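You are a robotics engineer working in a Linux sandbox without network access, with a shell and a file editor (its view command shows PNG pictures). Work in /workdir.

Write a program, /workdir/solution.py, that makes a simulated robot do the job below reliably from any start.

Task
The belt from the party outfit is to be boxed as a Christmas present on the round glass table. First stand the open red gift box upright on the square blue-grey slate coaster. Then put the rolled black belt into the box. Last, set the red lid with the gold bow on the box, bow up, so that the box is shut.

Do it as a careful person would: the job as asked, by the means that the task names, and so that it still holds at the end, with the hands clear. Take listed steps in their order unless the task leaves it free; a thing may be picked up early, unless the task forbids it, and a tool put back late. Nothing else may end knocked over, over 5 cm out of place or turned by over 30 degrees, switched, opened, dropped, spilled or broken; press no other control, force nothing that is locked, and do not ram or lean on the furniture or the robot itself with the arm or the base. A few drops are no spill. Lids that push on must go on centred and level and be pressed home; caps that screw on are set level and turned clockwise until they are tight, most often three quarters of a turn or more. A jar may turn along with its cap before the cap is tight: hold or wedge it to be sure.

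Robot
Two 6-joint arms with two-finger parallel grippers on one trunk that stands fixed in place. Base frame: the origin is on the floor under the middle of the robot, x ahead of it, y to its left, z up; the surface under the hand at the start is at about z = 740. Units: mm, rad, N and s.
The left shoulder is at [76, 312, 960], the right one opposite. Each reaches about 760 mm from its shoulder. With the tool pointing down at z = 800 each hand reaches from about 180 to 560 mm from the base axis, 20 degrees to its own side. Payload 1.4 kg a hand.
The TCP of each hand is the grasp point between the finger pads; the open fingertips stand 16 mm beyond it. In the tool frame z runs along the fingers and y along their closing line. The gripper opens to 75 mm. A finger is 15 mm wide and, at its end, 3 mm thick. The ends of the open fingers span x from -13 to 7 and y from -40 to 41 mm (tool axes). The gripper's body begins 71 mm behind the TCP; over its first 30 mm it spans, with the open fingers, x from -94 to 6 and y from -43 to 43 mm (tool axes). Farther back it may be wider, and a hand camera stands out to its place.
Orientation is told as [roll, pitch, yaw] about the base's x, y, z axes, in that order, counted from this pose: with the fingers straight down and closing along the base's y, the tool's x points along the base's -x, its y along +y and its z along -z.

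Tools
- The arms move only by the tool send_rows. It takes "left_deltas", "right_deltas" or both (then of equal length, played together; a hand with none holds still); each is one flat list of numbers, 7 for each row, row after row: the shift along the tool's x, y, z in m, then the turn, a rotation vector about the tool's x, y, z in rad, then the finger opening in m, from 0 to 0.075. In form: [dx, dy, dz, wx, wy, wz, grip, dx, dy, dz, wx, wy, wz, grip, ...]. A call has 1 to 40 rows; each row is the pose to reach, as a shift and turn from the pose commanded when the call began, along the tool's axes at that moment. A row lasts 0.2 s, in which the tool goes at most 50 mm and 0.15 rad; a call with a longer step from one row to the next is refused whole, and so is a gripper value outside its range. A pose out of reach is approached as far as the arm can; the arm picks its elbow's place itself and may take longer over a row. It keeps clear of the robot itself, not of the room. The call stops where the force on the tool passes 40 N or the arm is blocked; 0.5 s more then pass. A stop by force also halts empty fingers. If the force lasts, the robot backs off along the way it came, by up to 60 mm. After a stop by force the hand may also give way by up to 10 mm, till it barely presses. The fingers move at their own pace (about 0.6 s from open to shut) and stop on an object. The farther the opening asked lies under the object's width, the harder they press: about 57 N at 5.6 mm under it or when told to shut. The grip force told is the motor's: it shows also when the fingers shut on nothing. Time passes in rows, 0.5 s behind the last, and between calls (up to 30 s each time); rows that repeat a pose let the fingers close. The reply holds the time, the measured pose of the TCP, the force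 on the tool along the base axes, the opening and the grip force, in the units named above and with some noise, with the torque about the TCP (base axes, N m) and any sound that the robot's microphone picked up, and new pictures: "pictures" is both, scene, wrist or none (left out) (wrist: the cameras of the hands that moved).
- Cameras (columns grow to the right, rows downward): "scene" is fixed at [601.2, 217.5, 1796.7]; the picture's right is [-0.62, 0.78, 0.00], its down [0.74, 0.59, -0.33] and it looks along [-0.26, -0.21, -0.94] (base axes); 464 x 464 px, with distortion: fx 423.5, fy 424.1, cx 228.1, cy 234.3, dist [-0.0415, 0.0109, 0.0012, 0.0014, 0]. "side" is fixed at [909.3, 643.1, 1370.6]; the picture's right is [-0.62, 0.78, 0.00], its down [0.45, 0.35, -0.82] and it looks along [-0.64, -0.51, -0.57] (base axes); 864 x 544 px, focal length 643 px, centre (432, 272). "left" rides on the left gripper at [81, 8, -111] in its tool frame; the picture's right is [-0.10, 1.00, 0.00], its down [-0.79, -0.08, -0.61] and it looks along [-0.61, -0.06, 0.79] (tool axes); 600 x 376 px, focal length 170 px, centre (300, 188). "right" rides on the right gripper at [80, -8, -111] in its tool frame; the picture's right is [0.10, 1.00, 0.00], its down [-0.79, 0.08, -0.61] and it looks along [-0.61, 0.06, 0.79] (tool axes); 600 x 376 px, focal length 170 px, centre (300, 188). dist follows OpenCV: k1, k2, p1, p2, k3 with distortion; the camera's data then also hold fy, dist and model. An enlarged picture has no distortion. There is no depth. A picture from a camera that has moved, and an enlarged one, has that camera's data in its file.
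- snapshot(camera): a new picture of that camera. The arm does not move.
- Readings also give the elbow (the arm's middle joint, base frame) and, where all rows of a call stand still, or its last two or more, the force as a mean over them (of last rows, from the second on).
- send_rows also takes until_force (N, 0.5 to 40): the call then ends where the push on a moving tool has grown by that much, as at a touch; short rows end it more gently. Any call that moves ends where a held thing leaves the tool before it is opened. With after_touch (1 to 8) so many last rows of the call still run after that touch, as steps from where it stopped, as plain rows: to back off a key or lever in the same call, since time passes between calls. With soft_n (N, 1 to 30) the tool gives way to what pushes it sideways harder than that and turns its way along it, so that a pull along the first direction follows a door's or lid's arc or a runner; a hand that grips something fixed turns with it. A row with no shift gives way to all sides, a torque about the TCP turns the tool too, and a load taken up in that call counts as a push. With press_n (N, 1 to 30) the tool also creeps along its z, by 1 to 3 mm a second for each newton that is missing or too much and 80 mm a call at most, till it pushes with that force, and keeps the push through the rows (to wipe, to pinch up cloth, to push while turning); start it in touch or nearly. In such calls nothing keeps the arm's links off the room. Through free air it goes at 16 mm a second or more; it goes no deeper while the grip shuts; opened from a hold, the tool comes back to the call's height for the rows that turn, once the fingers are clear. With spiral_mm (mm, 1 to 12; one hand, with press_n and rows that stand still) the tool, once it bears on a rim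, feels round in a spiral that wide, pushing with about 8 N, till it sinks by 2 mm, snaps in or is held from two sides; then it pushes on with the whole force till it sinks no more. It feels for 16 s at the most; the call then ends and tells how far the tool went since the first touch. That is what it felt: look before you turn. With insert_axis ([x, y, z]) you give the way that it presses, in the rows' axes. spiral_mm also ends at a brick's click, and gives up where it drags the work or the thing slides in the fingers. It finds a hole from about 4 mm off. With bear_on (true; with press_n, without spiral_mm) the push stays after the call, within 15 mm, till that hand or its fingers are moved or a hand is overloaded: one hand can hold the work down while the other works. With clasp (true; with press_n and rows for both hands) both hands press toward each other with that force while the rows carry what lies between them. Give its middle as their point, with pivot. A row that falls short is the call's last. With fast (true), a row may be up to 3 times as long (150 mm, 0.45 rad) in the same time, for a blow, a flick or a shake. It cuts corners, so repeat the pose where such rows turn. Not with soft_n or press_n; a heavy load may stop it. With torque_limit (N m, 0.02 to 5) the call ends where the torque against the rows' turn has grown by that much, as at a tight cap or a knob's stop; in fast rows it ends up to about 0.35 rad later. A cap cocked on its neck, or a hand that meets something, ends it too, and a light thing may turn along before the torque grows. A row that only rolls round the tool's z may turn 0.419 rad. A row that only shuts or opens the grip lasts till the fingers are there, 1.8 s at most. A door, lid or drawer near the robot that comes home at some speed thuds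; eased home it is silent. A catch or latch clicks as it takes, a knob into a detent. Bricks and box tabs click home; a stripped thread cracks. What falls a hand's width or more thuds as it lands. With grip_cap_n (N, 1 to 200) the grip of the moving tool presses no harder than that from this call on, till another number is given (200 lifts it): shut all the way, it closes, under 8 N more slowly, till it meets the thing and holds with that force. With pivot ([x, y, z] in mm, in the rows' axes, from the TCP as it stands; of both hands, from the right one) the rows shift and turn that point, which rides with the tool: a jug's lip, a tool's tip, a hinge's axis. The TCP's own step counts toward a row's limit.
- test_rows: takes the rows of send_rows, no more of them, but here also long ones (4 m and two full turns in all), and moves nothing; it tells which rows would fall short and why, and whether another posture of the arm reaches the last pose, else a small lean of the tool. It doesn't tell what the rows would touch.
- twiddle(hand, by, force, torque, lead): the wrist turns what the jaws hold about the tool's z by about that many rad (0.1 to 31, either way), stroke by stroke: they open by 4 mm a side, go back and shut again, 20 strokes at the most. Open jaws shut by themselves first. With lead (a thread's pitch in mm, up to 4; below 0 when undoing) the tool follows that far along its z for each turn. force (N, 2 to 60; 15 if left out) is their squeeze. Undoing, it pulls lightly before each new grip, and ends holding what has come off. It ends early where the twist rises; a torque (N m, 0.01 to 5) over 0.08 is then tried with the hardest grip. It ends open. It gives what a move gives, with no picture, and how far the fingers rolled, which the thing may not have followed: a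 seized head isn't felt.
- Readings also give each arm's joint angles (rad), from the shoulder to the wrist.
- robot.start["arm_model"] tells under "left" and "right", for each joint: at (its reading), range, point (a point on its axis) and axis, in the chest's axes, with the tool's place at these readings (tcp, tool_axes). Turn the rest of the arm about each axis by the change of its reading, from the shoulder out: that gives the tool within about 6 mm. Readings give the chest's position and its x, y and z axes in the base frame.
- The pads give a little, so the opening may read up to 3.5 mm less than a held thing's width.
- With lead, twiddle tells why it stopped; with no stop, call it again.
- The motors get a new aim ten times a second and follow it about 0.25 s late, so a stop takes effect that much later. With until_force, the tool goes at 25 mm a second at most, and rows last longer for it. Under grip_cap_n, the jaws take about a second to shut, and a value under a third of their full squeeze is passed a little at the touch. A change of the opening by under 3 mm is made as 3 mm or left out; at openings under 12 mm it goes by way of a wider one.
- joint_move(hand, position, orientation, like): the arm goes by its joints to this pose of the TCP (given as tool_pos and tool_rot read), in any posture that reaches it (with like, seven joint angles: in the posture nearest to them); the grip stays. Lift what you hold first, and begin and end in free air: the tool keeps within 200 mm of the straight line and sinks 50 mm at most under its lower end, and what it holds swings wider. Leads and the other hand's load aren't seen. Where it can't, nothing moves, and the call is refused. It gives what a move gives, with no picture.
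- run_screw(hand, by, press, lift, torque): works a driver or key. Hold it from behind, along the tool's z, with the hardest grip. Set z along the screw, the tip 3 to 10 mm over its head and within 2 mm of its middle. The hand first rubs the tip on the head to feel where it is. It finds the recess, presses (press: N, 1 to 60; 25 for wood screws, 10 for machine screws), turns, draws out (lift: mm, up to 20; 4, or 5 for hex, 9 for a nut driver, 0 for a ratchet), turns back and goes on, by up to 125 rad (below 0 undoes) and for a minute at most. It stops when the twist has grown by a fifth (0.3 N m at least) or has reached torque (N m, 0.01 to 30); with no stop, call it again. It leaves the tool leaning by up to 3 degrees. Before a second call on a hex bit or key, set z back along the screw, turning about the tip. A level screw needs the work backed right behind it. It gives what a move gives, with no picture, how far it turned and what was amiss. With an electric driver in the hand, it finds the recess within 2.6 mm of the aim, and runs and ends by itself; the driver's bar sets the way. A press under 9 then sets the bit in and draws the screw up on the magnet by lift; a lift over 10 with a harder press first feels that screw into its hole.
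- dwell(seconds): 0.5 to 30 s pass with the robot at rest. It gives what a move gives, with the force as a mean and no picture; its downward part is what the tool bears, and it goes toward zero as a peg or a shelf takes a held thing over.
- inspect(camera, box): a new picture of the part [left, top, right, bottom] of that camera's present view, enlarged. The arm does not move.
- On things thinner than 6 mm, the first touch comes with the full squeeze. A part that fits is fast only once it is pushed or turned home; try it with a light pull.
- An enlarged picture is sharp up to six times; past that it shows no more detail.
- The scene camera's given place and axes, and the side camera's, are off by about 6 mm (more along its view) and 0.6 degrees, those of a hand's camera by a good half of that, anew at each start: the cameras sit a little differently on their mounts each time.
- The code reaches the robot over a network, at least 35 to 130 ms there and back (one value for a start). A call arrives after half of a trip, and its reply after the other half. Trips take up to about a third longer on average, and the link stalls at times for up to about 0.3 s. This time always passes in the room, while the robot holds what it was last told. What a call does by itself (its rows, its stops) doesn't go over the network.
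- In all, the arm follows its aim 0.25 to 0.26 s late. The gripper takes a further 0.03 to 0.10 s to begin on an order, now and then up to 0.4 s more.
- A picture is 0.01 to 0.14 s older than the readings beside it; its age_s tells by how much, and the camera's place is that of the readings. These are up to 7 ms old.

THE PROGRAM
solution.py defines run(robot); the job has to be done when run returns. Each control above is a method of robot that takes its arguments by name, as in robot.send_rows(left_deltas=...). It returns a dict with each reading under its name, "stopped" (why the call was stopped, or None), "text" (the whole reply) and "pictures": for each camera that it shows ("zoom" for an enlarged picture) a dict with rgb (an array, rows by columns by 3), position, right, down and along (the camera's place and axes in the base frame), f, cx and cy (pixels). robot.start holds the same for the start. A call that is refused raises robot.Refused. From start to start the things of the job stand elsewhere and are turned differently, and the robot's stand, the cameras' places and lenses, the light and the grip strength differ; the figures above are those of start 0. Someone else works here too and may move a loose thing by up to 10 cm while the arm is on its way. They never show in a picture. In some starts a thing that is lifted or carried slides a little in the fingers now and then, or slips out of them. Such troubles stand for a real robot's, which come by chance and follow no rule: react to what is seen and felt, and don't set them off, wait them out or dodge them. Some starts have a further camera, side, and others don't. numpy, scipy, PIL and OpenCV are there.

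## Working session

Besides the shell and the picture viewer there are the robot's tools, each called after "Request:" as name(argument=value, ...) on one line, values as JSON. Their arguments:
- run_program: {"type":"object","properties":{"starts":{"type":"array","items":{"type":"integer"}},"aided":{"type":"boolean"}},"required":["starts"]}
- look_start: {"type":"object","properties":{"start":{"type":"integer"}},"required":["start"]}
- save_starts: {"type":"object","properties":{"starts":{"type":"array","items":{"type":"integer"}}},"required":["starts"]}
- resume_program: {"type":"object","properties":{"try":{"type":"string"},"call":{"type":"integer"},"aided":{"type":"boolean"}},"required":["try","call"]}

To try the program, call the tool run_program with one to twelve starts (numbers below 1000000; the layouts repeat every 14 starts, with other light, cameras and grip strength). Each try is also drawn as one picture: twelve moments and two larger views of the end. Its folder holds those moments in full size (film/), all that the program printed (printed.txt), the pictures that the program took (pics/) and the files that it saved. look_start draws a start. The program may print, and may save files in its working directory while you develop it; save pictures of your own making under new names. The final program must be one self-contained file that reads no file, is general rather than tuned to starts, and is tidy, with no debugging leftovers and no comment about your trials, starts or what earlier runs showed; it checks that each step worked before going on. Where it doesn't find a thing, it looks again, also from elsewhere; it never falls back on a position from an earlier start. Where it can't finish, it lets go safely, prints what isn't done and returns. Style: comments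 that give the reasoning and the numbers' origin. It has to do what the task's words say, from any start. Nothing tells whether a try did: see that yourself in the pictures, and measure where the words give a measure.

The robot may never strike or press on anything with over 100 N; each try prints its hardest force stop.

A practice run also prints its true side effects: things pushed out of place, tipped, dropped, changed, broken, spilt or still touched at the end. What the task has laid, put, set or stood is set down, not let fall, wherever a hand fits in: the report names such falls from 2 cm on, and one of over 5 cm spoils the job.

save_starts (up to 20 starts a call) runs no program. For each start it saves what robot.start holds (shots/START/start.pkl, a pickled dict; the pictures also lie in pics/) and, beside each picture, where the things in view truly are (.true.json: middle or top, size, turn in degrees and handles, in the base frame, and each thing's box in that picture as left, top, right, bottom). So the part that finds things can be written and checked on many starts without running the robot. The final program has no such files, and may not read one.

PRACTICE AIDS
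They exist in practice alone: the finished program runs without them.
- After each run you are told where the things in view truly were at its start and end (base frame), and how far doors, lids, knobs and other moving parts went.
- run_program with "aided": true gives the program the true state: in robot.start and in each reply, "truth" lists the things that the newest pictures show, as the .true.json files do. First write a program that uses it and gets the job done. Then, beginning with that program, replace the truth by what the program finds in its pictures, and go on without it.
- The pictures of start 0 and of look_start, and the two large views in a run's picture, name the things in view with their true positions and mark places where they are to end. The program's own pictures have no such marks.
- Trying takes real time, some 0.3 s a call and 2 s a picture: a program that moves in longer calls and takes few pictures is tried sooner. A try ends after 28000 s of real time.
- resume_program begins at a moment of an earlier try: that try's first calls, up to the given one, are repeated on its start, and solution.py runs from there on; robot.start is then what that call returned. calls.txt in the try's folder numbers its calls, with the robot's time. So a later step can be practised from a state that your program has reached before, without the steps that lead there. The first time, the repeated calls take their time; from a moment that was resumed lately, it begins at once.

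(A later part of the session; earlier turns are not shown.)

```bash
cd /workdir && cat src/i_room.py
```

```text
# ---------------------------------------------------------------- looking

# What a fit may change (shifts in mm, then turns in rad), from the errors the manual gives.
CAMERA_ERROR = np.array([7, 7, 10, 0.012, 0.012, 0.012])
HAND_ERROR = np.array([15, 15, 15, 0.08, 0.08, 0.08])
MOUNT_ERROR = np.array([4, 3, 4, 0.006, 0.006, 0.006])
NUDGE = np.array([3, 3, 0.3, 0.002, 0.002, 0.03])
SLIDE = np.array([4, 4, 4, 0.06, 0.06, 0.08])
ROUGH = np.array([30, 30, 10, 0.015, 0.015, 0.3])
# The share of a thing's edge points that must be found to believe in it.
BELIEF = 0.6


def aloft(thing):
    """Whether a thing lies on the box. Its size in a picture tells its height within 10 mm."""
    return thing.place[2] > TABLE + 35


class Room:
    """What is known of the things, and the ways to find out more. All places are those that
    the scene camera gives; the hands are placed against the things by their own cameras."""

    def __init__(self, robot):
        self.robot, self.things, self.shut = robot, {}, False
        self.hands = {name: Hand(robot, name) for name in ("left", "right")}
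        self.lenses = {name: View(picture) for name, picture in robot.start["pictures"].items()}
        for name, hand in self.hands.items():
            hand.mount = inv(hand.read) @ self.lenses[name].T

    def others(self, *left_out):
        return [thing for thing in self.things.values() if thing not in left_out]

    def picture(self, camera, *subjects):
        """A new picture, enlarged on the subjects if there are any, with the robot blotted out."""
        lens = self.lenses[camera]
        if camera in self.hands:
            lens.T = self.hands[camera].T @ self.hands[camera].mount
        if subjects:
            points = np.concatenate([apply(thing.T, 1.2 * hull_points(thing.kind) - 3 * UP) for thing in subjects])
            uv = np.clip(lens.project(points), 0, [lens.wide, lens.height])
            low, high = np.floor(uv.min(0)), np.ceil(uv.max(0))
            if (high - low).min() < 12:
                return self.picture(camera)
            view = View(self.robot.inspect(camera=camera, box=[int(x) for x in (*low, *high)])["pictures"]["zoom"])
        else:
            view = View(self.robot.snapshot(camera=camera)["pictures"][camera])
        view.T, view.camera = lens.T, camera
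        for hand in self.hands.values():
            parts = gripper_parts(hand.side, hand.width)
            if hand.name == camera:
                for points, _ in parts[:2]:
                    view.blot(apply(hand.T, points), 3.0)
                continue
            for points, radius in parts:
                view.blot(apply(hand.T, points), radius + 8.0)
            joints = hand.chain.joints(hand.chain.inverse(hand.read)[0] + hand.bias) + hand.shift
            for k in range(4):
                view.blot(joints[k:k + 2], 45.0)
        return view

    def check_mount(self, hand):
        """A hand's camera sits some millimetres off its given place; the fingers show by how much."""
        hand.grip(60.0)
        lens = self.lenses[hand.name]
        lens.T = hand.mount
        u, v = lens.project(np.array([7.0, 0.0, 16.0]))
        box = [int(u - 100), int(v - 30), int(u + 100), int(v + 95)]
        view = View(self.robot.inspect(camera=hand.name, box=box)["pictures"]["zoom"])
        view.T = hand.mount
        fingers = [Thing("finger", pose([0, side * hand.width / 2, 0], np.diag([1, side, 1]))) for side in (-1, 1)]
        fit([view], fingers, [([view], MOUNT_ERROR)], (8, 6, 4, 3, 2, 1, 1))
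        if min(finger.seen(view) for finger in fingers) > 0.5:
            hand.mount = view.T

    def examine(self, kind, T, camera="scene"):
        """Takes a close look for a thing near T. Gives it, with the picture, if it is there."""
        view = self.picture(camera, Thing(kind, T))
        if kind == "belt":
            score, T = centre_belt(view, T, 22)
            guesses = [T, aim_buckle(view, T)] if score > 0.2 else []
        else:
            guesses = [T, T @ pose(R=about_z(np.pi / 2))][:2 if kind == "lid" else 1]
        tried = [Thing(kind, guess) for guess in guesses]
        for thing in tried:
            in_front = [other for other in self.others() if other.kind != kind]
            fit([view], [thing] + in_front, [([thing], ROUGH)], (12, 8, 5, 3, 1.5, 1))
        thing = max(tried, key=lambda t: t.seen(view), default=None)
        return (thing, view) if thing and thing.seen(view) > BELIEF else None

    def search(self, kind, camera):
        """Examines the place where the thing was, then the likeliest ones on the whole table."""
        def places():
            if kind in self.things:
                yield self.things[kind].T
            yield from (T for _, T in candidates(self.picture(camera), kind, 6))

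        return next(filter(None, (self.examine(kind, T, camera) for T in places())), None)

    def floor_under(self, thing):
        box, coaster = self.things.get("box"), self.things.get("coaster")
        if thing.kind == "lid" and self.shut:
            return box.place[2] + BOX_HEIGHT - LID_DEPTH
        if thing.kind == "belt" and box and offset(thing.T, box.T) < 40:
            return box.place[2] + BOX_FLOOR
        if thing.kind != "coaster" and coaster and offset(thing.T, coaster.T) < COASTER_HALF:
            return TABLE + COASTER_HEIGHT
        return TABLE

    def level(self, thing, view):
        """Sets a thing flat on what it stands on, keeping it on its edges in the picture."""
        ray = apply(thing.T, UP * extent(thing.kind)[1]) - view.T[:3, 3]
        thing.T = pose(thing.place + ray * (self.floor_under(thing) - thing.place[2]) / ray[2], about_z(yaw_of(thing.T)))
        fit([view], [thing] + self.others(thing), [([thing], STANDING)], (3, 1.5, 1))

    def find(self, kind):
        """Searches with one camera after the other. Gives the picture that shows the thing."""
        found = next(filter(None, (self.search(kind, camera) for camera in self.lookouts())), None)
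        if not found:
            raise Setback(f"the {kind} is not to be seen")
        thing, view = found
        self.things[kind] = thing
        if kind == "lid" and not aloft(thing):
            self.shut = False
        if self.shut or not aloft(thing):
            self.level(thing, view)
        return view

    def gone(self, thing):
        """Whether the scene camera sees enough of the thing's place to tell that it is empty."""
        view, probe = self.picture("scene", thing), Thing(thing.kind, thing.T)
        fit([view], [probe] + self.others(thing), [([probe], NUDGE)], (3, 1.5, 1))
        return probe.due[view] > 25 and probe.seen(view) < BELIEF / 2

    def survey(self):
        """Finds all four things for the first time. Their known sizes, and that they stand on
        one level top, also correct the scene camera's pose."""
        views = [self.find(kind) for kind in ("lid", "box", "belt", "coaster")]
        views, things = [view for view in views if view.camera == "scene"], self.others()
        fit(views, things, [([self.lenses["scene"]] + views, CAMERA_ERROR)] + [([t], STANDING) for t in things], (2, 1.5, 1))

    def sight(self, hand, target, widest=5 * DEG):
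        """Places the hand against the target and its neighbours by the hand's own camera."""
        tcp, before = Thing("hand", hand.T), (hand.T, target.T)
        things = [t for t in self.others() if t.kind != "belt" or t in (target, hand.load)]
        squares = [t for t in things if t.kind != "belt"]
        wide = self.picture(hand.name)
        riders = [tcp, wide] + ([hand.load] if hand.load else [])
        swing, shift = [0, 0, 0, widest, widest, widest], [14, 14, 14, 0, 0, 0]
        orders = [[swing]] if target.kind == "belt" else [[swing], [swing, shift, swing], [shift, swing], []]
        fit_best([wide], squares, [(riders, HAND_ERROR)], (12, 8, 5, 3, 2),
                 lambda: target.kind == "belt" or target.seen(wide) + 0.1,
                 riders, (jog([wide], squares, riders, wide.T, order) for order in orders))
        hand.T = tcp.T
        close = self.picture(hand.name, target)
        starts = map(inv, belt_shifts(close, target, 24, 12)) if target.kind == "belt" else [pose()]
        fit_best([wide, close], things, [(riders + [close], HAND_ERROR), ([target], NUDGE)], (5, 4, 2.5, 1.5, 1),
                 lambda: target.seen(close), riders + [close], starts)
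        far, turned = gap(tcp.T, hand.read)
        if target.seen(close) < (0.65 if target.kind == "belt" else 0.5) or far > 45 or turned > 10 * DEG:
            hand.T, target.T = before
            raise Setback(f"the {target.kind} is not where it was")
        hand.T = tcp.T

    def track(self, hand, thing, view, slide=0.0):
        """Follows a thing in a hand camera's picture: its small moves, else a slide straight
        down, else any slide along the pads. Tells whether it is seen."""
        before = thing.T
        things = [thing] + [t for t in self.others(thing) if t.kind == "box" != thing.kind]
        searches = [(hand.T, []), (pose(), [[0, 0, slide, 0, 0, 0]]), (hand.T, [[slide, 0, slide, 0, 0.25, 0]])]
        starts = (jog([view], things, [thing], *search) for search in searches[:3 if slide else 1])
        if thing.kind == "belt":
            starts = belt_shifts(view, thing, 9, 9 + slide / 4)
        fit_best([view], things, [([thing], SLIDE)], (12, 8, 5, 3, 2, 1.5, 1), lambda: thing.seen(view), [thing], starts)
        if thing.seen(view) > 0.7 * BELIEF and gap(before, thing.T)[0] < 20 + slide:
            return True
        thing.T = before
        return False

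    def check_load(self, hand):
        """Measures how the held thing sits in the fingers; it may have slid."""
        load = hand.load
        if not hand.holds():
            raise Setback(f"the {load.kind} is not in the fingers")
        if not self.track(hand, load, self.picture(hand.name, load), 21.0):
            raise Setback(f"the {load.kind} does not sit in the fingers as it should")
        hand.hold = inv(hand.T) @ load.T

    def watch_load(self, hand, *targets):
        """Places hand, load and target by the hand's camera and the scene camera together:
        each is poor along its own line of sight."""
        tcp, load = Thing("hand", hand.T), hand.load
        far, near = self.picture("scene", load, *targets), self.picture(hand.name, load, *targets)
        things = [t for t in self.others() if t.kind != "belt"]
        before, riders = [t.T for t in things], [tcp, near, load]
        shift, swing = [28, 28, 14, 0, 0, 0], [0, 0, 0, 0.1, 0.1, 0.1]

        def share():
            return min(thing.seen(far, near) for thing in (load, *targets))

        fit_best([far, near], things, [([tcp, near], HAND_ERROR / 2), ([load], FREE)] + [([t], NUDGE) for t in targets],
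                 (8, 6, 4, 2.5, 1.5, 1), share, riders,
                 (jog([far, near], things, riders, hand.T, order) for order in ([], [shift], [shift, swing])))
        if share() < 0.85 * BELIEF:
            for t, T in zip(things, before):
                t.T = T
            raise Setback(f"the {' or the '.join(t.kind for t in (load, *targets))} is not where it should be")
        hand.T, hand.hold = tcp.T, inv(tcp.T) @ load.T
```

```bash
cd /workdir && cat src/j_job.py; echo ------; cat dev/spy.py dev/m1.py dev/m2.py dev/build.sh dev/sub.py
```

```text
# ---------------------------------------------------------------- handling

STEPS = ("standing the box on the coaster", "putting the belt into the box", "shutting the box with the lid")
ROUNDS = 16         # three steps and a last look; the rest is for setbacks


class Job(Room):

    def __init__(self, robot):
        super().__init__(robot)
        self.troubles = (Setback, robot.Refused)
        self.surveyed, self.steps_done = False, 0
        self.origin = None                      # where the load was picked up
        self.grip_in_use, self.failed_grips = None, []

    def way(self, hand, end):
        load = (hand.load.kind, hand.hold) if hand.load else ()
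        balls = hand_balls(hand.side, hand.width, *load)
        path = route(hand, hand.T, end, balls, self.others(hand.load) + FIXTURES)
        if path is None:
            raise Setback(f"the {hand.name} hand has no free way")
        return path

    def travel(self, hand, end, step=35.0):
        hand.go(*self.way(hand, end), step=step)

    def park(self, hand):
        """Takes the hand out beside the beam, where it hides nothing from the scene camera."""
        spot = hand.as_true(pose([190, hand.side * 440, 990], tool_axes(hand.side * 0.7, 0.1)))
        if gap(hand.T, spot)[0] > 20:
            self.travel(hand, spot, 45.0)

    def lookouts(self):
        """The cameras to search with. In its turn each hand's camera is brought over the table."""
        yield "scene"
        if "side" in self.lenses:
            yield "side"
        for hand in self.hands.values():
            for other in self.hands.values():
                if other is not hand:
                    self.park(other)
            self.travel(hand, pose([400, hand.side * 110, 960], tool_axes(-hand.side * 0.4, 35 * DEG)))
            yield hand.name

    def choose(self, thing, seats, hands):
        """The cheapest move for which there is also a free way, or None."""
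        others, kind = self.others(thing), thing.kind

        def options(hand):
            # Grips like those that have failed come last.
            failed = [T for name, what, T in self.failed_grips if (name, what) == (hand.name, kind)]
            had = [(take, hold, cost + sum(0.3 + 1.5 * np.exp(-(gap(thing.T @ take, T)[1] / 0.4) ** 2) for T in failed))
                   for take, hold, cost in takes(hand, thing, others)]
            return moves(hand, kind, had, seats, others)

        for move in islice(heapq.merge(*map(options, hands), key=lambda m: m.cost), 12):
            balls = hand_balls(move.hand.side, HELD[kind], kind, inv(move.hold))
            start, end = raised(thing.T @ move.take, 25), raised(move.seat @ move.hold, RISE[kind])
            if route(move.hand, start, end, balls, others + FIXTURES):
                return move
        return None

    def best_seat(self, hand, seats):
        """The seat that suits the way in which the load really sits in the fingers."""
        grip = (inv(hand.hold), inv(hand.hold), 0.0)
        for move in moves(hand, hand.load.kind, [grip], list(seats), self.others(hand.load)):
            return move.seat
        raise Setback(f"held like this, the {hand.load.kind} can't be put in its place")

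    def pick(self, thing, seats, move):
        """Takes a thing in a way that lets it be put on one of the seats."""
        hand = move.hand
        hand.opening = OPEN[thing.kind]
        self.grip_in_use = (hand.name, thing.kind, thing.T @ move.take)
        self.travel(hand, raised(thing.T @ move.take, HOVER))
        self.sight(hand, thing, 12 * DEG)
        # Now that the hand's error is known, another grip may suit it better.
        move = self.choose(thing, seats, [hand])
        if move is None:
            raise Setback(f"the {hand.name} hand does not reach the {thing.kind} after all")
        self.grip_in_use = (hand.name, thing.kind, thing.T @ move.take)
        if np.dot(gap(hand.T, raised(thing.T @ move.take, HOVER)), [1, 150]) > 35:
            self.travel(hand, raised(thing.T @ move.take, HOVER))
            self.sight(hand, thing)
        # A last look comes just over the thing, as someone may have moved it meanwhile.
        hand.go(raised(thing.T @ move.take, HOVER - 5), raised(thing.T @ move.take, HOVER - 18))
        self.sight(hand, thing, 3 * DEG)
        take = thing.T @ move.take
        hand.settle(raised(take, HOVER - 24))
        hand.go(take, step=7.0)
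        if hand.T[2, 3] - take[2, 3] > 5:
            raise Setback(f"the fingers did not get down beside the {thing.kind}")
        hand.load, hand.hold, self.origin = thing, inv(move.hold), thing.T
        hand.grip(0.0)
        self.check_load(hand)
        hand.settle(raised(hand.T, 25), within=10)
        self.check_load(hand)

    def let_go(self, hand):
        """Opens and draws the fingers out. Tells whether the thing is seen to have stayed."""
        thing, low, hand.load = hand.load, hand.T, None
        hand.grip(LOOSE[thing.kind])
        for rock in (6 * DEG, -6 * DEG, 0):
            hand.go(raised(low, 35))
            view = self.picture(hand.name)
            stayed = self.track(hand, thing, view)
            if stayed or not rock or not self.track(hand, Thing(thing.kind, hand.T @ hand.hold), view):
                break
            # It has come along on a finger: back down, and lever it off against what it stands on.
            hand.go(low, low @ pose(R=about_y(rock)), step=7.0)
        hand.go(raised(low, RISE[thing.kind]))
        return stayed

    def shift(self, thing, seats, put):
        """Picks a thing up and has `put` bring it to one of the seats. If no hand can do that in
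        one go, it is set down on the middle of the table instead, to be taken anew."""
        seats = list(seats)
        move = self.choose(thing, seats, self.hands.values()) if seats else None
        if move is None:
            seats, put = list(seats_aside(thing, self.others(thing))), self.set_down
            move = self.choose(thing, seats, self.hands.values())
        if move is None:
            raise Setback(f"no hand can take the {thing.kind}")
        self.pick(thing, seats, move)
        put(move.hand, seats)

    def set_down(self, hand, seats):
        """Stands the load on the table or the coaster, steered by the scene camera."""
        seat = self.best_seat(hand, seats)
        self.travel(hand, raised(seat, 25) @ inv(hand.hold), 20.0)
        self.check_load(hand)
        self.watch_load(hand)
        hand.settle(raised(seat, 12) @ inv(hand.hold))
        self.watch_load(hand)
        hand.go(raised(seat, 8) @ inv(hand.hold), raised(seat, -3) @ inv(hand.hold), step=5.0)
        self.let_go(hand)

    def stand_on_coaster(self, hand, seats):
        """The coaster gets a last look before the box covers it, as someone may have moved it."""
        coaster = self.things["coaster"]
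        path = self.way(hand, raised(self.best_seat(hand, seats), 25) @ inv(hand.hold))
        lead_in = list(takewhile(lambda T: offset(T @ hand.hold, coaster.T) > 150, path))
        if len(lead_in) > 3:
            hand.go(*lead_in, step=20.0)
        if self.gone(coaster):
            raise Setback("the coaster is not where it was")
        self.set_down(hand, seats)

    def lower_into_box(self, hand, seats):
        box = self.things["box"]
        self.travel(hand, raised(self.best_seat(hand, seats), RISE["belt"]) @ inv(hand.hold), 20.0)
        self.check_load(hand)
        self.sight(hand, box)
        seat = inv(box.T) @ self.best_seat(hand, seats_in_box(box))
        for height in (RISE["belt"] - 8, 50):
            hand.settle(raised(box.T @ seat, height) @ inv(hand.hold))
            self.check_load(hand)
            self.sight(hand, box, 2 * DEG)
        # Hardly any pressure: on opening, it would push the finger down into the coil.
        hand.go(raised(box.T @ seat, 42) @ inv(hand.hold), raised(box.T @ seat, -1) @ inv(hand.hold), step=7.0)
        self.let_go(hand)

    def fit_on_box(self, hand, seats):
        box, lid = self.things["box"], hand.load
        seat = inv(box.T) @ self.best_seat(hand, seats)

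        def way(corner):
            return [T @ inv(hand.hold) for T in lid_way(box.T @ seat, corner)]

        def home():
            # On the rim it would lie 26 mm higher or, with one side in, 11 degrees aslant.
            return lid.place[2] < (box.T @ seat)[2, 3] + 8 and tilt_of(lid.T) < 5 * DEG

        def ease(corner):
            balls = hand_balls(hand.side, hand.width)
            return min(hand.margin(np.array(way(corner))).min(), clearance(np.array(way(corner)), balls, FIXTURES).min() / 60)

        for corner in sorted(range(4), key=ease, reverse=True)[:3]:
            self.travel(hand, raised(way(corner)[0], 10), 20.0)
            self.check_load(hand)
            self.watch_load(hand, box)
            for _ in range(2):
                hand.settle(way(corner)[0])
                self.watch_load(hand, box)
            for T in way(corner)[1:]:
                hand.go(T, step=4.0)
                if hand.T[2, 3] - T[2, 3] > 11:     # it rests on the rim
                    break
            self.check_load(hand)
            if home():
                self.shut = self.let_go(hand) and home()
                return
        raise Setback("the lid does not go onto the box")

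    def put_back(self, hand):
        """Sets the load down where it came from. The way there stays high, since the other
        things may no longer be where they were seen."""
        spot = self.origin @ inv(hand.hold)
        height = max(hand.T[2, 3] - spot[2, 3], 0)
        while height > 25 and hand.margin(raised(spot, height)) < 0.05:
            height -= 15
        if np.hypot(*(hand.T - spot)[:2, 3]) > 25:
            self.travel(hand, raised(spot, height), 20.0)
        hand.go(raised(spot, min(height, 15)), raised(spot, -3), step=7.0)
        self.let_go(hand)

    def feel_down(self, hand):
        """The last resort: straight down until the load bears on something, and open there.
        12 N stand out from the joints' friction and do the card no harm."""
        depth = max(hand.load.place[2] - TABLE, 0) + 25
        with suppress(Setback):
            hand.play(list(raised(hand.aim, -np.linspace(0, depth, 40))), until_force=12)
        hand.anchor()
        kind, hand.load = hand.load.kind, None
        hand.grip(LOOSE[kind])

    def recover(self, hand, set_free):
        """After a setback: frees the hand and lifts it over the height of the box."""
        hand.anchor()
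        if hand.holds():
            set_free(hand)
        elif hand.load:
            # What has slipped out is looked for on the table, first of all under the hand.
            hand.load.T = pose([*hand.load.place[:2], TABLE], about_z(yaw_of(hand.load.T)))
            hand.load = None
        lifts = np.arange(0, TABLE + 180 - hand.T[2, 3], 10)
        lifts = lifts[hand.margin(raised(hand.T, lifts)) > -0.05]
        if len(lifts):
            hand.go(raised(hand.T, lifts[-1]), step=15.0)

    def recover_both(self):
        for hand in self.hands.values():
            for set_free in (self.put_back, self.put_back, self.feel_down):
                try:
                    self.recover(hand, set_free)
                    break
                except self.troubles as trouble:
                    print(f"Setback while letting go: {trouble}.")

    def park_both(self):
        for hand in self.hands.values():
            self.park(hand)

    def next_step(self):
        """Looks the table over, with the hands out of the way, for the first step not done.
        Gives it as the arguments of `shift`, or None."""
        things = self.things
        self.find("lid")
        lid, box = things["lid"], things["box"]
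        if self.shut:
            # The lid hides the box, but tells where it stands.
            box.T = raised(lid.T, LID_DEPTH - BOX_HEIGHT)
            self.steps_done = 3 if offset(box.T, things["coaster"].T) < 25 else 0
            return None if self.steps_done else (lid, [], None)
        if not aloft(lid):
            self.find("box")
            box = things["box"]
            if offset(box.T, things["coaster"].T) > 90:
                self.find("coaster")
            if "belt" in things:
                self.find("belt")
                if offset(things["belt"].T, box.T) < 30 and not aloft(things["belt"]):
                    del things["belt"]          # from now on it goes with the box
            # Up to 18 mm off the middle, the box still covers the whole coaster.
            if offset(box.T, things["coaster"].T) > (12 if "belt" in things else 18):
                self.steps_done = 0
                return box, seats_on_coaster(things, self.hands), self.stand_on_coaster
            if "belt" in things:
                self.steps_done = 1
                return things["belt"], seats_in_box(box), self.lower_into_box
        self.steps_done = 2
        return lid, seats_on_box(box), self.fit_on_box

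    def work(self):
        for _ in range(ROUNDS):
            self.grip_in_use = None
            try:
                self.park_both()
                if not self.surveyed:
                    for hand in self.hands.values():
                        self.check_mount(hand)
                    self.survey()
                    self.surveyed = True
                step = self.next_step()
                self.park_both()
                if step is None:
                    return
                self.shut = False
                self.shift(*step)
            except self.troubles as trouble:
                print(f"Setback: {trouble}.")
                if self.grip_in_use:
                    self.failed_grips.append(self.grip_in_use)
                self.recover_both()
        with suppress(*self.troubles):
            self.park_both()


def run(robot):
    job = Job(robot)
    job.work()
    if job.steps_done == len(STEPS):
        print("Done: the belt is in the shut box, which stands on the coaster.")
    else:
        print("Not done: " + "; ".join(STEPS[job.steps_done:]) + ".")
------

import time as _time, traceback as _tb
np.set_printoptions(precision=1,suppress=True,linewidth=190)
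NAMES={'gift box':'box','gift box lid':'lid','slate coaster':'coaster','rolled belt':'belt'}
class Spy:
    def __init__(s,robot):
        s._r=robot; s.start=robot.start; s.Refused=robot.Refused; s.truth={}; s.n=0; s.last=None; s._take(robot.start); s._f=None if type(robot).__name__=='Replay' else open('replies.pkl','wb'); s._rec('start',{},robot.start)
    def _rec(s,k,kw,r):
        if s._f:
            import pickle; q=dict(r); q['pictures']={c:{a:b for a,b in p.items() if a!='rgb'} for c,p in r.get('pictures',{}).items()}; pickle.dump((k,kw,q),s._f); s._f.flush()
    def _take(s,r):
        for t in r.get('truth') or []:
            if 'centre' in t and t['name'] in NAMES:
                k=NAMES[t['name']]; o=s.truth.get(k); s.truth[k]=t
                held=[h.load.kind for h in ALLHANDS if h.load]
                if o and k not in held and (np.linalg.norm(np.subtract(o['centre'],t['centre']))>25 or abs(o['tilt']-t['tilt'])>15): print('   !! moved',s.n,k,o['centre'],t['centre'],'yaw',o['yaw'],t['yaw'],'tilt',t['tilt'],[np.round(h.T[:3,3]).tolist() for h in ALLHANDS])
    def __getattr__(s,k):
        f=getattr(s._r,k)
        def g(**kw):
            r=f(**kw); s.n+=1; s._take(r); s._rec(k,kw,r)
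            if k=='send_rows':
                s.last=r
                if r['stopped'] or 'out of reach' in r['text'] or 'sound' in r['text'].lower() or 'thud' in r['text']: print('   !!',s.n,r['stopped'],[l for l in r['text'].split('\n') if not l.startswith(('left_','right_','chest','time'))])
            return r
        return g
SPY=None
ALLHANDS=[]; _hi0=Hand.__init__
def _hinit0(s,*a): _hi0(s,*a); ALLHANDS.append(s)
Hand.__init__=_hinit0
def _draw(view,things,tag):
    im=view.rgb.copy(); im[view.blind>0,2]=im[view.blind>0,2]*.7+60
    im=im.astype(np.uint8).copy()
    for t in things:
        for p in [p for e in edge_samples(view,t,things) for p in e[2]]: cv2.circle(im,(int((p[0]-.5)*16),int((p[1]-.5)*16)),10,(0,255,0) if t.kind!='lid' else (0,255,255),-1,cv2.LINE_AA,4)
    cv2.putText(im,tag,(4,30),0,0.5,(255,255,0),1)
    cv2.imwrite(f'o{getattr(view,"n",SPY.n):03d}.jpg',im[...,::-1],[cv2.IMWRITE_JPEG_QUALITY,88])
_pic=Room.picture
def _picture(s,*a,**k):
    v=_pic(s,*a,**k); v.n=SPY.n; return v
Room.picture=_picture
_fit=fit; LAST={}
def fit(views,things,loose,reaches):
    sp=_fit(views,things,loose,reaches)
    LAST['s']=' '.join(f"{t.kind[:3]}:"+'/'.join(f"{t.found[v]}of{t.due[v]}" for v in views) for t in things if sum(t.due.values())>0); LAST['sp']=sp[0]*[1,1,1,57,57,57]
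    for v in views: _draw(v,things,_tb.extract_stack()[-2].name)
    return sp
def _ps(T): return f"{T[:3,3]} y{yaw_of(T)/DEG:.1f} t{tilt_of(T)/DEG:.1f}"
def _tr(kind):
    t=SPY.truth.get(kind); return f"true {t['centre']} y{t['yaw']} t{t['tilt']} foot {t['foot_top_z'][0]}" if t else ''
def _wrap(cls,name,after):
    f=getattr(cls,name)
    def g(s,*a,**k):
        pre=[(x.T.copy(),x.hold) for x in a if isinstance(x,Hand)]
        try: r=f(s,*a,**k)
        except Setback as e: print(f'{SPY.n:3d} {name} SETBACK {e} | {LAST.get("s")}'); raise
        o=after(s,r,a,pre)
        if o: print(f'{SPY.n:3d} {name} {o}')
        return r
    setattr(cls,name,g)
def _E(h,pre): return f"{h.name[0]} dE {h.T[:3,3]-pre[0][0][:3,3]} {gap(h.T,pre[0][0])[1]/DEG:.1f} E {h.T[:3,3]-h.read[:3,3]} {turn_vector(inv(h.read)@h.T)/DEG} | {LAST['s']} sp {LAST['sp']}"
_wrap(Room,'examine',lambda s,r,a,p:f"{a[0]} {a[2]} {_ps(r[0].T) if r else 'no '+_ps(a[1])} | {LAST.get('s')}")
_wrap(Room,'find',lambda s,r,a,p:f"{a[0]} {_ps(s.things[a[0]].T)} {_tr(a[0])}")
_wrap(Room,'survey',lambda s,r,a,p:f"{LAST['s']}\n"+'\n'.join(f"      {k} {_ps(t.T)} {_tr(k)}" for k,t in s.things.items()))
_wrap(Room,'sight',lambda s,r,a,p:_E(a[0],p))
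_wrap(Room,'watch_load',lambda s,r,a,p:_E(a[0],p)+f"\n      load {_ps(a[0].load.T)} {_tr(a[0].load.kind)}"+(f" | box {_ps(a[1].T)} {_tr('box')} | rel {_ps(inv(a[1].T)@a[0].load.T)}" if len(a)>1 else ''))
_wrap(Room,'check_load',lambda s,r,a,p:f"d {(inv(p[0][1])@a[0].hold)[:3,3]} {turn_vector(inv(p[0][1])@a[0].hold)/DEG} w{a[0].width} | {LAST['s']} {_ps(a[0].load.T)} {_tr(a[0].load.kind)}")
_wrap(Room,'check_mount',lambda s,r,a,p:f"{a[0].name} {a[0].mount[:3,3]-[80.5,8*a[0].side,-111]} | {LAST['s']}")
def _mv(s,m,a,p):
    if m is None: return f"{a[0].kind} NONE"
    T=a[0].T@m.take; return f"{a[0].kind} {m.hand.name} c{m.cost:.1f} pitch {np.arccos(-T[2,2])/DEG:.0f} m{m.hand.margin(T):.2f}/{m.hand.margin(m.seat@m.hold):.2f} skew {gap(m.take,m.hold)[1]/DEG:.0f} seat {_ps(m.seat)}"
_wrap(Job,'choose',_mv)
_wrap(Room,'track',lambda s,r,a,p:'' if _tb.extract_stack()[-3].name=='check_load' else f"{r} {a[1].kind} {_ps(a[1].T)} {_tr(a[1].kind)} | {LAST['s']}")
_wrap(Room,'gone',lambda s,r,a,p:f"{r} | {LAST['s']}")
_wrap(Hand,'grip',lambda s,r,a,p:f"{s.name[0]} to {a[0]} w{s.width} z{s.T[2,3]:.1f}")
_wrap(Hand,'go',lambda s,r,a,p:f"{s.name[0]} err {s.T[:3,3]-a[-1][:3,3]} {gap(s.T,a[-1])[1]/DEG:.1f} F{s.force}" if VERBOSE else '')
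VERBOSE=True
def spied(robot):
    global SPY
    SPY=Spy(robot); return SPY
_run=run
def run(robot):
    import contextlib
    with contextlib.redirect_stdout(open('log.txt','w',buffering=1)): _run(spied(robot))
    print(''.join(l[:130].rstrip()+'\n' for l in open('log.txt') if l.startswith(('Setback','GAVE','   !!','Not','Done'))))
_run=run
def run(robot): _run(spied(robot))
#!/bin/bash
# usage: build.sh main.py  -> concatenates src parts and the given main
cd /workdir; cat src/[a-y]_*.py "$@" > solution.py; python3 -m py_compile solution.py
def sub(f,a,b,n=1):
    f='/workdir/'+f; s=open(f).read(); assert s.count(a)>=1,(f,a); open(f,'w').write(s.replace(a,b) if n==0 else s.replace(a,b,n))
def cut(f,a,b,new):
    """replace from the start of a up to (not including) b"""
    f='/workdir/'+f; s=open(f).read(); i=s.index(a); j=s.index(b,i+1) if b else len(s); open(f,'w').write(s[:i]+new+s[j:])
```

```bash
cd /workdir && grep -v " go " runs/025_start22/log.txt | cut -c1-230 | sed -n 38,110p
```

```text
 38 check_load d [ 0.4 -0.5  1.1] [-0.2 -0.1 -0. ] w2.2 | box:116of121 [687.2 199.5 739.9] y34.4 t0.1 true [682.0, 200.0, 789.0] y-56.0 t0 foot 740.0
 41 check_load d [ 0.1  0.2 -0.2] [0.1 0.  0. ] w2.2 | box:117of122 [685.3 200.  763.7] y34.3 t0.5 true [681.0, 201.0, 812.0] y-56.0 t1 foot 762.0
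 43 gone False | coa:27of27
 45 check_load d [-0.   0.1 -0.1] [0.1 0.  0. ] w2.2 | box:117of122 [388.3 242.3 770.2] y58.6 t0.3 true [383.0, 242.0, 819.0] y-32.0 t1 foot 769.0
 47 watch_load l dE [-0.6 -0.8 -3.5] 0.6 E [ 3.3  1.7 -8.6] [-0.   2.6 -2.4] | box:226of226/117of122 sp [0.5 0.4 1.4 0.2 0.3 0.2]
      load [388.4 241.4 767.2] y58.3 t0.5 true [383.0, 242.0, 819.0] y-32.0 t1 foot 769.0
 52 watch_load l dE [ 1.3 -1.2 -0.2] 0.3 E [ 4.5  0.6 -8.8] [ 0.2  2.8 -2.3] | box:222of229/163of170 sp [0.4 0.4 1.4 0.2 0.2 0.3]
      load [390.4 241.1 749.1] y58.5 t0.5 true [385.0, 241.0, 801.0] y-31.0 t0 foot 752.0
 54 grip l to 30.0 w30.4 z830.5
 56 track True box [389.3 241.3 741.6] y58.3 t0.4 true [384.0, 242.0, 793.0] y-31.0 t0 foot 745.0 | box:186of191
 59 examine lid scene [658.5  -0.2 743.2] y7.7 t0.1 | lid:129of190
 59 find lid [658.9  -0.8 740. ] y7.7 t0.0 true [654.0, -1.0, 766.0] y-172.0 t0 foot 740.0
 60 examine box scene [389.1 241.7 742. ] y58.5 t0.5 | box:298of304
 60 find box [389.2 241.3 744. ] y58.5 t0.1 true [384.0, 242.0, 793.0] y-31.0 t0 foot 745.0
 61 examine belt scene [ 442.2 -106.5  740.2] y-127.4 t0.4 | bel:259of278
 61 find belt [ 442.2 -106.3  740. ] y-127.5 t0.0 true [427.0, -121.0, 759.0] y-125.0 t1 foot 739.0
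 61 choose belt left c3.3 pitch 30 m0.34/0.83 skew 0 seat [385.5 256.4 748. ] y-72.5 t0.1
 64 sight l dE [ 3.   4.3 -0.4] 1.1 E [ 7.1  6.1 -7.4] [ 1.6  2.1 -1.5] | lid:133of150/0of0 bel:179of199/232of250 sp [1.6 1.6 0.4 0.2 0.2 0.4]
 64 choose belt left c3.3 pitch 30 m0.34/0.82 skew 0 seat [385.5 256.4 748. ] y-72.5 t0.1
 67 sight l dE [ 1.   1.3 -0.2] 0.3 E [ 8.   7.5 -7.6] [ 1.6  2.  -1.7] | lid:116of129/11of11 bel:183of207/232of260 sp [1.6 2.1 0.4 0.2 0.2 0.5]
 72 grip l to 0.0 w34.1 z777.6
 73 check_load d [-3.2 -2.8 -2.3] [-0.2 -0.5  1.8] w34.1 | bel:210of228 [ 441.6 -106.2  739.9] y-123.9 t0.6 true [426.0, -124.0, 759.0] y-123.0 t1 foot 739.0
 77 check_load d [ -0.5  -2.7 -12.6] [-0.2  0.   2.2] w29.1 | bel:222of231 [ 436.5 -102.8  748.1] y-121.8 t1.3 true [421.0, -121.0, 765.0] y-121.0 t2 foot 745.0
   !! 78 stopped in row 10 (left hand): the held thing left the tool; the commanded pose is now the measured one ["left joints allow a turn about the tool's z of: [2.793, -1.396]", 'stopped in row 10 (left hand): the held thing le
Setback: the left arm was stopped (stopped in row 10 (left hand): the held thing left the tool; the commanded pose is now the measured one).
 82 examine lid scene [658.5  -0.2 743.2] y7.7 t0.1 | lid:129of190
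 82 find lid [658.9  -0.8 740. ] y7.7 t0.0 true [654.0, -1.0, 766.0] y-172.0 t0 foot 740.0
 83 examine box scene [389.1 241.7 742. ] y58.5 t0.5 | box:298of304
 83 find box [389.2 241.3 744. ] y58.5 t0.1 true [384.0, 242.0, 793.0] y-31.0 t0 foot 745.0
 84 examine belt scene [428.4 -52.  738.7] y-118.1 t0.3 | bel:234of259
 84 find belt [428.7 -51.5 740. ] y-118.1 t0.0 true [416.0, -68.0, 759.0] y-116.0 t1 foot 739.0
 84 choose belt left c3.8 pitch 25 m0.93/0.90 skew 0 seat [377.2 242.8 748. ] y5.5 t0.1
 87 sight l dE [-1.1 -4.   0.9] 0.8 E [ 4.8  3.2 -4.2] [ 1.8 -0.2 -1.8] | lid:93of106/0of0 bel:176of189/243of256 sp [1.2 2.  0.4 0.3 0.1 0.4]
 87 choose belt left c3.7 pitch 25 m0.36/0.91 skew 0 seat [385.5 256.5 748. ] y-84.5 t0.1
 90 sight l dE [ 1.5  2.6 -1.6] 1.1 E [ 7.7  5.7 -7.2] [ 0.4  2.7 -2.2] | lid:103of122/0of0 box:118of128/0of0 bel:197of212/245of263 sp [0.9 0.8 0.4 0.1 0.1 0.2]
 93 sight l dE [-0.2 -0.8 -0.9] 0.1 E [ 7.4  5.  -8.3] [ 0.3  2.7 -2.2] | lid:89of110/0of0 box:118of123/0of0 bel:190of210/237of252 sp [1.  0.8 0.3 0.1 0.1 0.2]
 99 grip l to 0.0 w35.6 z774.8
100 check_load d [-2.1 -3.1  0.1] [ 0.2 -0.7  1.2] w35.6 | bel:187of228 [428.  -53.8 739.1] y-114.6 t0.5 true [416.0, -69.0, 759.0] y-114.0 t1 foot 739.0
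103 check_load d [ 0.1 -0.   0. ] [-0.  -0.1 -0.1] w35.6 | bel:212of229 [428.6 -55.5 764.3] y-114.8 t1.0 true [416.0, -70.0, 783.0] y-114.0 t1 foot 763.0
105 check_load d [-0.2 -0.  -0.1] [-0.1  0.1 -0. ] w35.6 | bel:208of228 box:1of88 [398.3 246.8 850.5] y-174.4 t1.5 true [377.0, 241.0, 874.0] y-174.0 t1 foot 854.0
107 sight l dE [-0.9 -3.3  4.6] 0.7 E [ 3.5 -2.3 -0.7] [ 2.1 -1.5 -2.2] | lid:35of58/41of58 box:115of165/134of167 bel:170of196/198of222 sp [2.6 3.  0.4 0.3 0.2 0.4]
112 check_load d [-0.1  0.1 -0.1] [ 0.  -0.  -0.1] w35.6 | bel:214of229 box:0of86 [402.  245.7 848. ] y-174.1 t0.4 true [380.0, 245.0, 866.0] y-174.0 t1 foot 846.0
114 sight l dE [-1.1  2.3 -0.3] 0.4 E [ 2.4  0.  -1. ] [ 2.2 -1.4 -2.6] | lid:35of61/37of62 box:109of166/132of168 bel:165of196/204of219 sp [2.6 2.9 0.4 0.3 0.2 0.4]
119 check_load d [-0.7  0.6 -1.7] [ 0.7  0.6 -2.2] w34.4 | bel:165of185 box:52of73 [402.5 245.8 798. ] y-176.3 t0.9 true [382.0, 243.0, 816.0] y-176.0 t1 foot 796.0
121 sight l dE [ 1.4 -0.6 -0.6] 0.3 E [ 3.7 -0.5 -1.6] [ 2.3 -1.5 -2.8] | lid:34of57/34of58 box:155of186/157of186 bel:109of150/113of159 sp [2.6 2.8 0.3 0.2 0.2 0.5]
123 grip l to 44.0 w44.3 z785.4
125 track True belt [399.9 248.9 748.2] y-173.4 t0.8 true [380.0, 248.0, 767.0] y-176.0 t1 foot 747.0 | bel:22of22 box:133of169
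128 examine lid scene [658.5  -0.2 743.3] y7.7 t0.1 | lid:129of190
128 find lid [658.9  -0.8 740. ] y7.7 t0.0 true [654.0, -1.0, 766.0] y-172.0 t0 foot 740.0
129 examine box scene [389.2 241.7 742. ] y58.5 t0.5 | box:298of304 bel:114of279
129 find box [389.2 241.3 744. ] y58.5 t0.1 true [384.0, 242.0, 793.0] y-31.0 t0 foot 744.0
130 examine belt scene [401.7 248.6 746.7] y-176.7 t1.3 | bel:229of271 box:105of128
130 find belt [402.8 248.4 748. ] y-176.6 t0.0 true [380.0, 248.0, 767.0] y-176.0 t1 foot 747.0
130 choose lid right c1.6 pitch 55 m0.51/0.78 skew 0 seat [389.1 241.3 815.1] y58.5 t0.1
133 sight r dE [1.4 3.8 9.3] 3.9 E [1.4 3.8 9.3] [ 1.2 -3.1 -2.2] | lid:130of149/131of149 sp [3.  3.  0.3 0.2 0.2 1.6]
133 choose lid right c1.7 pitch 55 m0.46/0.76 skew 0 seat [389.1 241.3 815.1] y58.5 t0.1
136 sight r dE [-0.7  1.  -0.2] 0.2 E [1.3 5.  8.5] [ 0.9 -3.2 -2.3] | lid:148of176/151of176 sp [3.  3.  0.3 0.2 0.2 1.6]
142 grip r to 0.0 w16.7 z785.2
143 check_load d [1.9 0.1 2.7] [ 0.1 -0.4  0.4] w16.7 | lid:116of140 [659.7  -1.2 739.9] y8.2 t0.3 true [654.0, -3.0, 766.0] y-172.0 t0 foot 740.0
146 check_load d [ 0.  -0.1  0. ] [-0.1  0.   0.2] w16.7 | lid:106of140 [658.9  -2.5 760.3] y8.3 t0.4 true [653.0, -3.0, 785.0] y-171.0 t1 foot 758.0
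148 check_load d [ 0.  -0.2 -0. ] [-0.1  0.1 -0.1] w16.7 | lid:102of139 box:13of84 [395.3 228.6 874.5] y58.0 t8.4 true [392.0, 223.0, 895.0] y-122.0 t7 foot 856.0
150 watch_load r dE [ 0.9 -2.8 -6. ] 0.6 E [0.9 5.9 2. ] [ 1.6 -2.3 -3.6] | lid:104of122/99of138 box:83of90/76of77 sp [0.3 0.4 0.4 0.4 0.3 0.5]
      load [396.2 225.6 868.3] y58.1 t7.8 true [392.0, 223.0, 895.0] y-122.0 t7 foot 856.0 | box [388.9 241.3 744. ] y58.2 t0.2 true [384.0, 242.0, 793.0] y-31.0 t0 foot 744.0 | rel [ -9.2 -14.6 124.3] y-0.1 t7.7
156 watch_load r dE [-0.2 -0.2  0.3] 0.2 E [0.5 5.6 2.4] [ 1.7 -2.4 -3.7] | lid:97of115/99of139 box:116of121/67of67 sp [0.3 0.4 0.4 0.3 0.2 0.5]
      load [392.  230.  863.9] y58.0 t8.7 true [388.0, 227.0, 890.0] y-122.0 t8 foot 850.0 | box [389.3 241.4 744.1] y58.3 t0.3 true [384.0, 242.0, 793.0] y-31.0 t0 foot 744.0 | rel [ -7.8  -8.5 119.8] y-0.4 t8.6
162 watch_load r dE [-0.1  0.  -0.3] 0.1 E [0.4 5.7 2.1] [ 1.7 -2.3 -3.8] | lid:101of117/100of137 box:119of124/69of69 sp [0.3 0.4 0.4 0.3 0.2 0.5]
      load [391.3 230.8 865.1] y58.3 t8.8 true [387.0, 228.0, 892.0] y-122.0 t9 foot 851.0 | box [389.4 241.5 744.2] y58.4 t0.4 true [384.0, 242.0, 793.0] y-31.0 t0 foot 744.0 | rel [ -7.3  -7.5 121. ] y-0.2 t8.6
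167 check_load d [-0.3  0.2  0.1] [0.3 0.5 0.3] w16.7 | lid:58of103 box:4of25 [385.5 254.6 835.6] y59.4 t3.2 true [381.0, 254.0, 864.0] y-121.0 t3 foot 832.0
169 check_load d [-1.8 -0.4 -6.1] [-0.2  5.5 -0.8] w16.7 | lid:110of147 box:0of72 [381.7 231.2 856.9] y57.1 t7.2 true [372.0, 234.0, 888.0] y-122.0 t8 foot 848.0
171 watch_load r dE [-3.8 -3.6  1.1] 6.1 E [-4.3  1.8  4.6] [ 1.3 -8.2 -3.8] | lid:99of111/90of144 box:142of146/36of57 sp [0.7 0.6 0.5 0.5 0.4 0.6]
      load [381.3 233.4 859.5] y58.1 t8.9 true [372.0, 234.0, 888.0] y-122.0 t8 foot 848.0 | box [390.7 251.5 744.1] y58.5 t0.4 true [385.0, 252.0, 793.0] y-31.0 t0 foot 744.0 | rel [-19.6  -1.8 115.5] y-0.5 t8.5
177 watch_load r dE [ 0.8 -0.1  0.9] 0.7 E [-3.8  1.7  5.6] [ 1.2 -7.5 -3.6] | lid:113of132/86of147 box:146of146/58of77 sp [0.6 0.5 0.4 0.4 0.3 0.5]
      load [384.3 246.9 864.5] y58.3 t8.9 true [375.0, 248.0, 892.0] y-121.0 t9 foot 851.0 | box [390.7 251.6 744.1] y58.6 t0.4 true [385.0, 252.0, 793.0] y-31.0 t0 foot 744.0 | rel [ -6.5   2.6 120.5] y-0.2 t8.5
```

```bash
cd /workdir && cat dev/replay.py dev/rall.sh dev/h5.py dev/h4.py dev/lib.py | cut -c1-260; ls runs | tail -30; ls runs/025_start22 | head -50
```

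```text
# replay.py RUN main.py [stop_n] : runs src + spy + main on the recorded replies; overlays go to /tmp/replay
exec(open('/workdir/dev/lib.py').read())
class Done(BaseException): pass
class Replay:
    class Refused(Exception): pass
    def __init__(s,run,stop=10**9):
        s.dir=glob.glob(f'/workdir/runs/{run}'+('' if run.endswith('/') else '*'))[0]; s.rec=[]; s.stop=stop
        f=open(s.dir+'/replies.pkl','rb')
        try:
            while True: s.rec.append(pickle.load(f))
        except EOFError: pass
        s.files=iter(sorted(f for f in glob.glob(s.dir+'/pics/*.png') if not os.path.basename(f).startswith('000')))
        s.i=0; s.start=s.get(0)
    def get(s,i):
        r=s.rec[i][2]
        for c,p in r['pictures'].items(): p['rgb']=cv2.imread(next(s.files) if i else f"{s.dir}/pics/000_{c}.png")[...,::-1].copy()
        return r
    def __getattr__(s,k):
        def g(**kw):
            MOVE=('send_rows','joint_move')
            if k in MOVE and s.i+1<len(s.rec) and s.rec[s.i+1][0] not in MOVE: return s.moved
            while k not in MOVE and s.i+1<len(s.rec) and s.rec[s.i+1][0] in MOVE:
                s.i+=1; s.moved=s.rec[s.i][2]
                for h in HANDS:
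                    h.note(s.moved)
                    if h.load: h.load.T=h.T@h.hold
            s.i+=1
            if s.i<len(s.rec) and s.rec[s.i][0] in MOVE: s.moved=s.rec[s.i][2]; return s.moved
            if s.i>=len(s.rec) or s.i>s.stop: raise Done()
            if s.rec[s.i][0]!=k: print('DIVERGED at',s.i,k,'recorded',s.rec[s.i][0]); raise Done()
            return s.get(s.i)
        return g
HANDS=[]; _hi=Hand.__init__
def _hinit(s,*a): _hi(s,*a); HANDS.append(s)
Hand.__init__=_hinit
exec(open('/workdir/dev/spy.py').read())
if __name__=='__main__' and sys.argv[0].endswith('replay.py'):
    exec(open(sys.argv[2]).read())
    _d=os.environ.get('RDIR','/tmp/replay'); os.makedirs(_d,exist_ok=True); os.chdir(_d); os.system('rm -f *.jpg')
    try: run(Replay(sys.argv[1],*map(int,sys.argv[3:])))
    except Done: pass
#!/bin/bash
# rall.sh RUN start... : replays, 2 at a time, to /tmp/r<start>.txt
cd /workdir; r=$1; shift
printf '%s\n' "$@" | xargs -P2 -I{} sh -c "OMP_NUM_THREADS=1 RDIR=/tmp/replay_{} python3 dev/replay.py ${r}_start{}/ dev/m2.py > /tmp/r{}.txt 2>&1"
exec(open('/workdir/dev/lib.py').read())
from multiprocessing import Pool
cv2.setNumThreads(1)
class Rb: pass
def one(i):
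    s,th=layout(i); r=Rb(); r.start=s; J=Job(r); J.things=th; c=th['coaster']; t0=time.time()
    x,y,_=c.place-J.hands['right'].chain.base; out=f'{i:2d} d{np.hypot(x,y):.0f}'
    for kind in ('belt','lid'):
        had={h:takes(h,th[kind],[]) for h in J.hands.values()}; row=[]
        for yaw in np.arange(0,90,7.5)*DEG:
            box=Thing('box',pose([*c.place[:2],744],about_z(np.arctan2(y,x)+yaw)))
            seats=list(seats_in_box(box) if kind=='belt' else seats_on_box(box))
            m=next(heapq.merge(*[moves(h,kind,g,seats,[box]) for h,g in had.items()],key=lambda m:m.cost),None)
            row.append(f'{m.cost:4.1f}{m.hand.name[0]}' if m else '  -  ')
        out+=f'\n    {kind:4s}'+' '.join(row)
    return out+f' {time.time()-t0:.1f}s'
if __name__=='__main__':
  with Pool(2) as P:
    for o in P.imap(one,range(14)): print(o,flush=True)
exec(open('/workdir/dev/lib.py').read())
from multiprocessing import Pool
cv2.setNumThreads(1)
class Rb: pass
def seats_of(kind,th,J): return list({'box':lambda:seats_on_coaster(th,J.hands),'belt':lambda:seats_in_box(th['box']),'lid':lambda:seats_on_box(th['box'])}[kind]())
def one(i):
    s,th=layout(i); r=Rb(); r.start=s; J=Job(r); J.things=th; rng=np.random.default_rng(i)
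    out=f'{i:2d} '+' '.join(f'{k[:3]}{np.round(t.place[:2]).astype(int)}' for k,t in th.items()); bad=[]
    for kind in ('box','belt','lid'):
        seats=seats_of(kind,th,J); T0=th[kind].T; res=''
        for a in np.arange(8)*np.pi/4+rng.uniform(0,.7):
            T=shifted(T0,about_z(a)@[rng.uniform(70,100),0,0]); th[kind].T=T
            room=clearance(T,(hull_points(kind),0),J.others(th[kind])+FIXTURES[1:])
            if room<12: res+='-'; continue
            m=J.choose(th[kind],seats,J.hands.values())
            if m: res+='.' if m.cost<6 else 'o'; continue
            m=J.choose(th[kind],list(seats_aside(th[kind],J.others(th[kind]))),J.hands.values())
            res+='R' if m else 'X'; bad.append(f"     {res[-1]} {kind} {np.round(T[:2,3])} yaw {yaw_of(T)/DEG:.0f} room {room:.0f} takes {[len(takes(h,th[kind],J.others(th[kind]))) for h in J.hands.values()]}")
        out+=f' | {res}'
        th[kind].T=T0; m=J.choose(th[kind],seats,J.hands.values()); th[kind].T=m.seat
        if kind=='belt': del th['belt']
    return '\n'.join([out]+bad)
if __name__=='__main__':
  with Pool(2) as P:
    for o in P.imap(one,range(14)): print(o,flush=True)
import glob,pickle,sys,os,time,json
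for _f in sorted(glob.glob('/workdir/src/[a-y]_*.py')): exec(compile(open(_f).read(),_f,'exec'))
sys.path.insert(0,'/workdir/dev')
from montage import mont,save
np.set_printoptions(precision=2,suppress=True,linewidth=170)
NAMES={'gift box':'box','gift box lid':'lid','slate coaster':'coaster','rolled belt':'belt'}
def truth_thing(t):
    T=pose([*t['centre'][:2],t['foot_top_z'][0]],about_z(t['yaw']*DEG))
    if t['name']=='rolled belt': T=T@pose([-17,0,0]); T[2,3]=round((T[2,3]+1)/4)*4
    return Thing(NAMES[t['name']],T)
def layout(i):
    s=pickle.load(open(f'/workdir/shots/{i}/start.pkl','rb')); th={}
    for f in glob.glob(f'/workdir/shots/{i}/pics/*.true.json'):
        th.update({NAMES[t['name']]:truth_thing(t) for t in json.load(open(f))['things'] if 'centre' in t and t['name'] in NAMES})
    return s,th
def draw(view,things,k=1):
    im=view.rgb.copy(); im[view.blind>0,2]=im[view.blind>0,2]*.7+70
    im=cv2.resize(im.astype(np.uint8),None,fx=k,fy=k,interpolation=cv2.INTER_CUBIC).copy()
    for t in things:
        for p in [p for e in edge_samples(view,t,things) for p in e[2]]: cv2.circle(im,(int((p[0]*k-.5)*16),int((p[1]*k-.5)*16)),12,(0,255,0) if t.kind!='lid' else (0,255,255),-1,cv2.LINE_AA,4)
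    return im
021_start4
021_start5
021_start6
022_start3
023_start10
023_start11
023_start12
023_start13
023_start14
023_start15
023_start16
023_start3
023_start5
023_start7
023_start8
023_start9
024_start17
024_start18
025_start17
025_start19
025_start20
025_start21
025_start22
025_start23
025_start24
025_start25
025_start26
025_start27
025_start28
025_start29
calls.txt
film
film.png
log.txt
o004.jpg
o006.jpg
o008.jpg
o010.jpg
o011.jpg
o013.jpg
o020.jpg
o022.jpg
o023.jpg
o024.jpg
o025.jpg
o026.jpg
o028.jpg
o029.jpg
o031.jpg
o032.jpg
o038.jpg
o041.jpg
o043.jpg
o045.jpg
o046.jpg
o047.jpg
o051.jpg
o052.jpg
o056.jpg
o059.jpg
o060.jpg
o061.jpg
o063.jpg
o064.jpg
o066.jpg
o067.jpg
o073.jpg
o077.jpg
o082.jpg
o083.jpg
o084.jpg
o086.jpg
o087.jpg
o089.jpg
o090.jpg
o092.jpg
o093.jpg
o100.jpg
o103.jpg
o105.jpg
```

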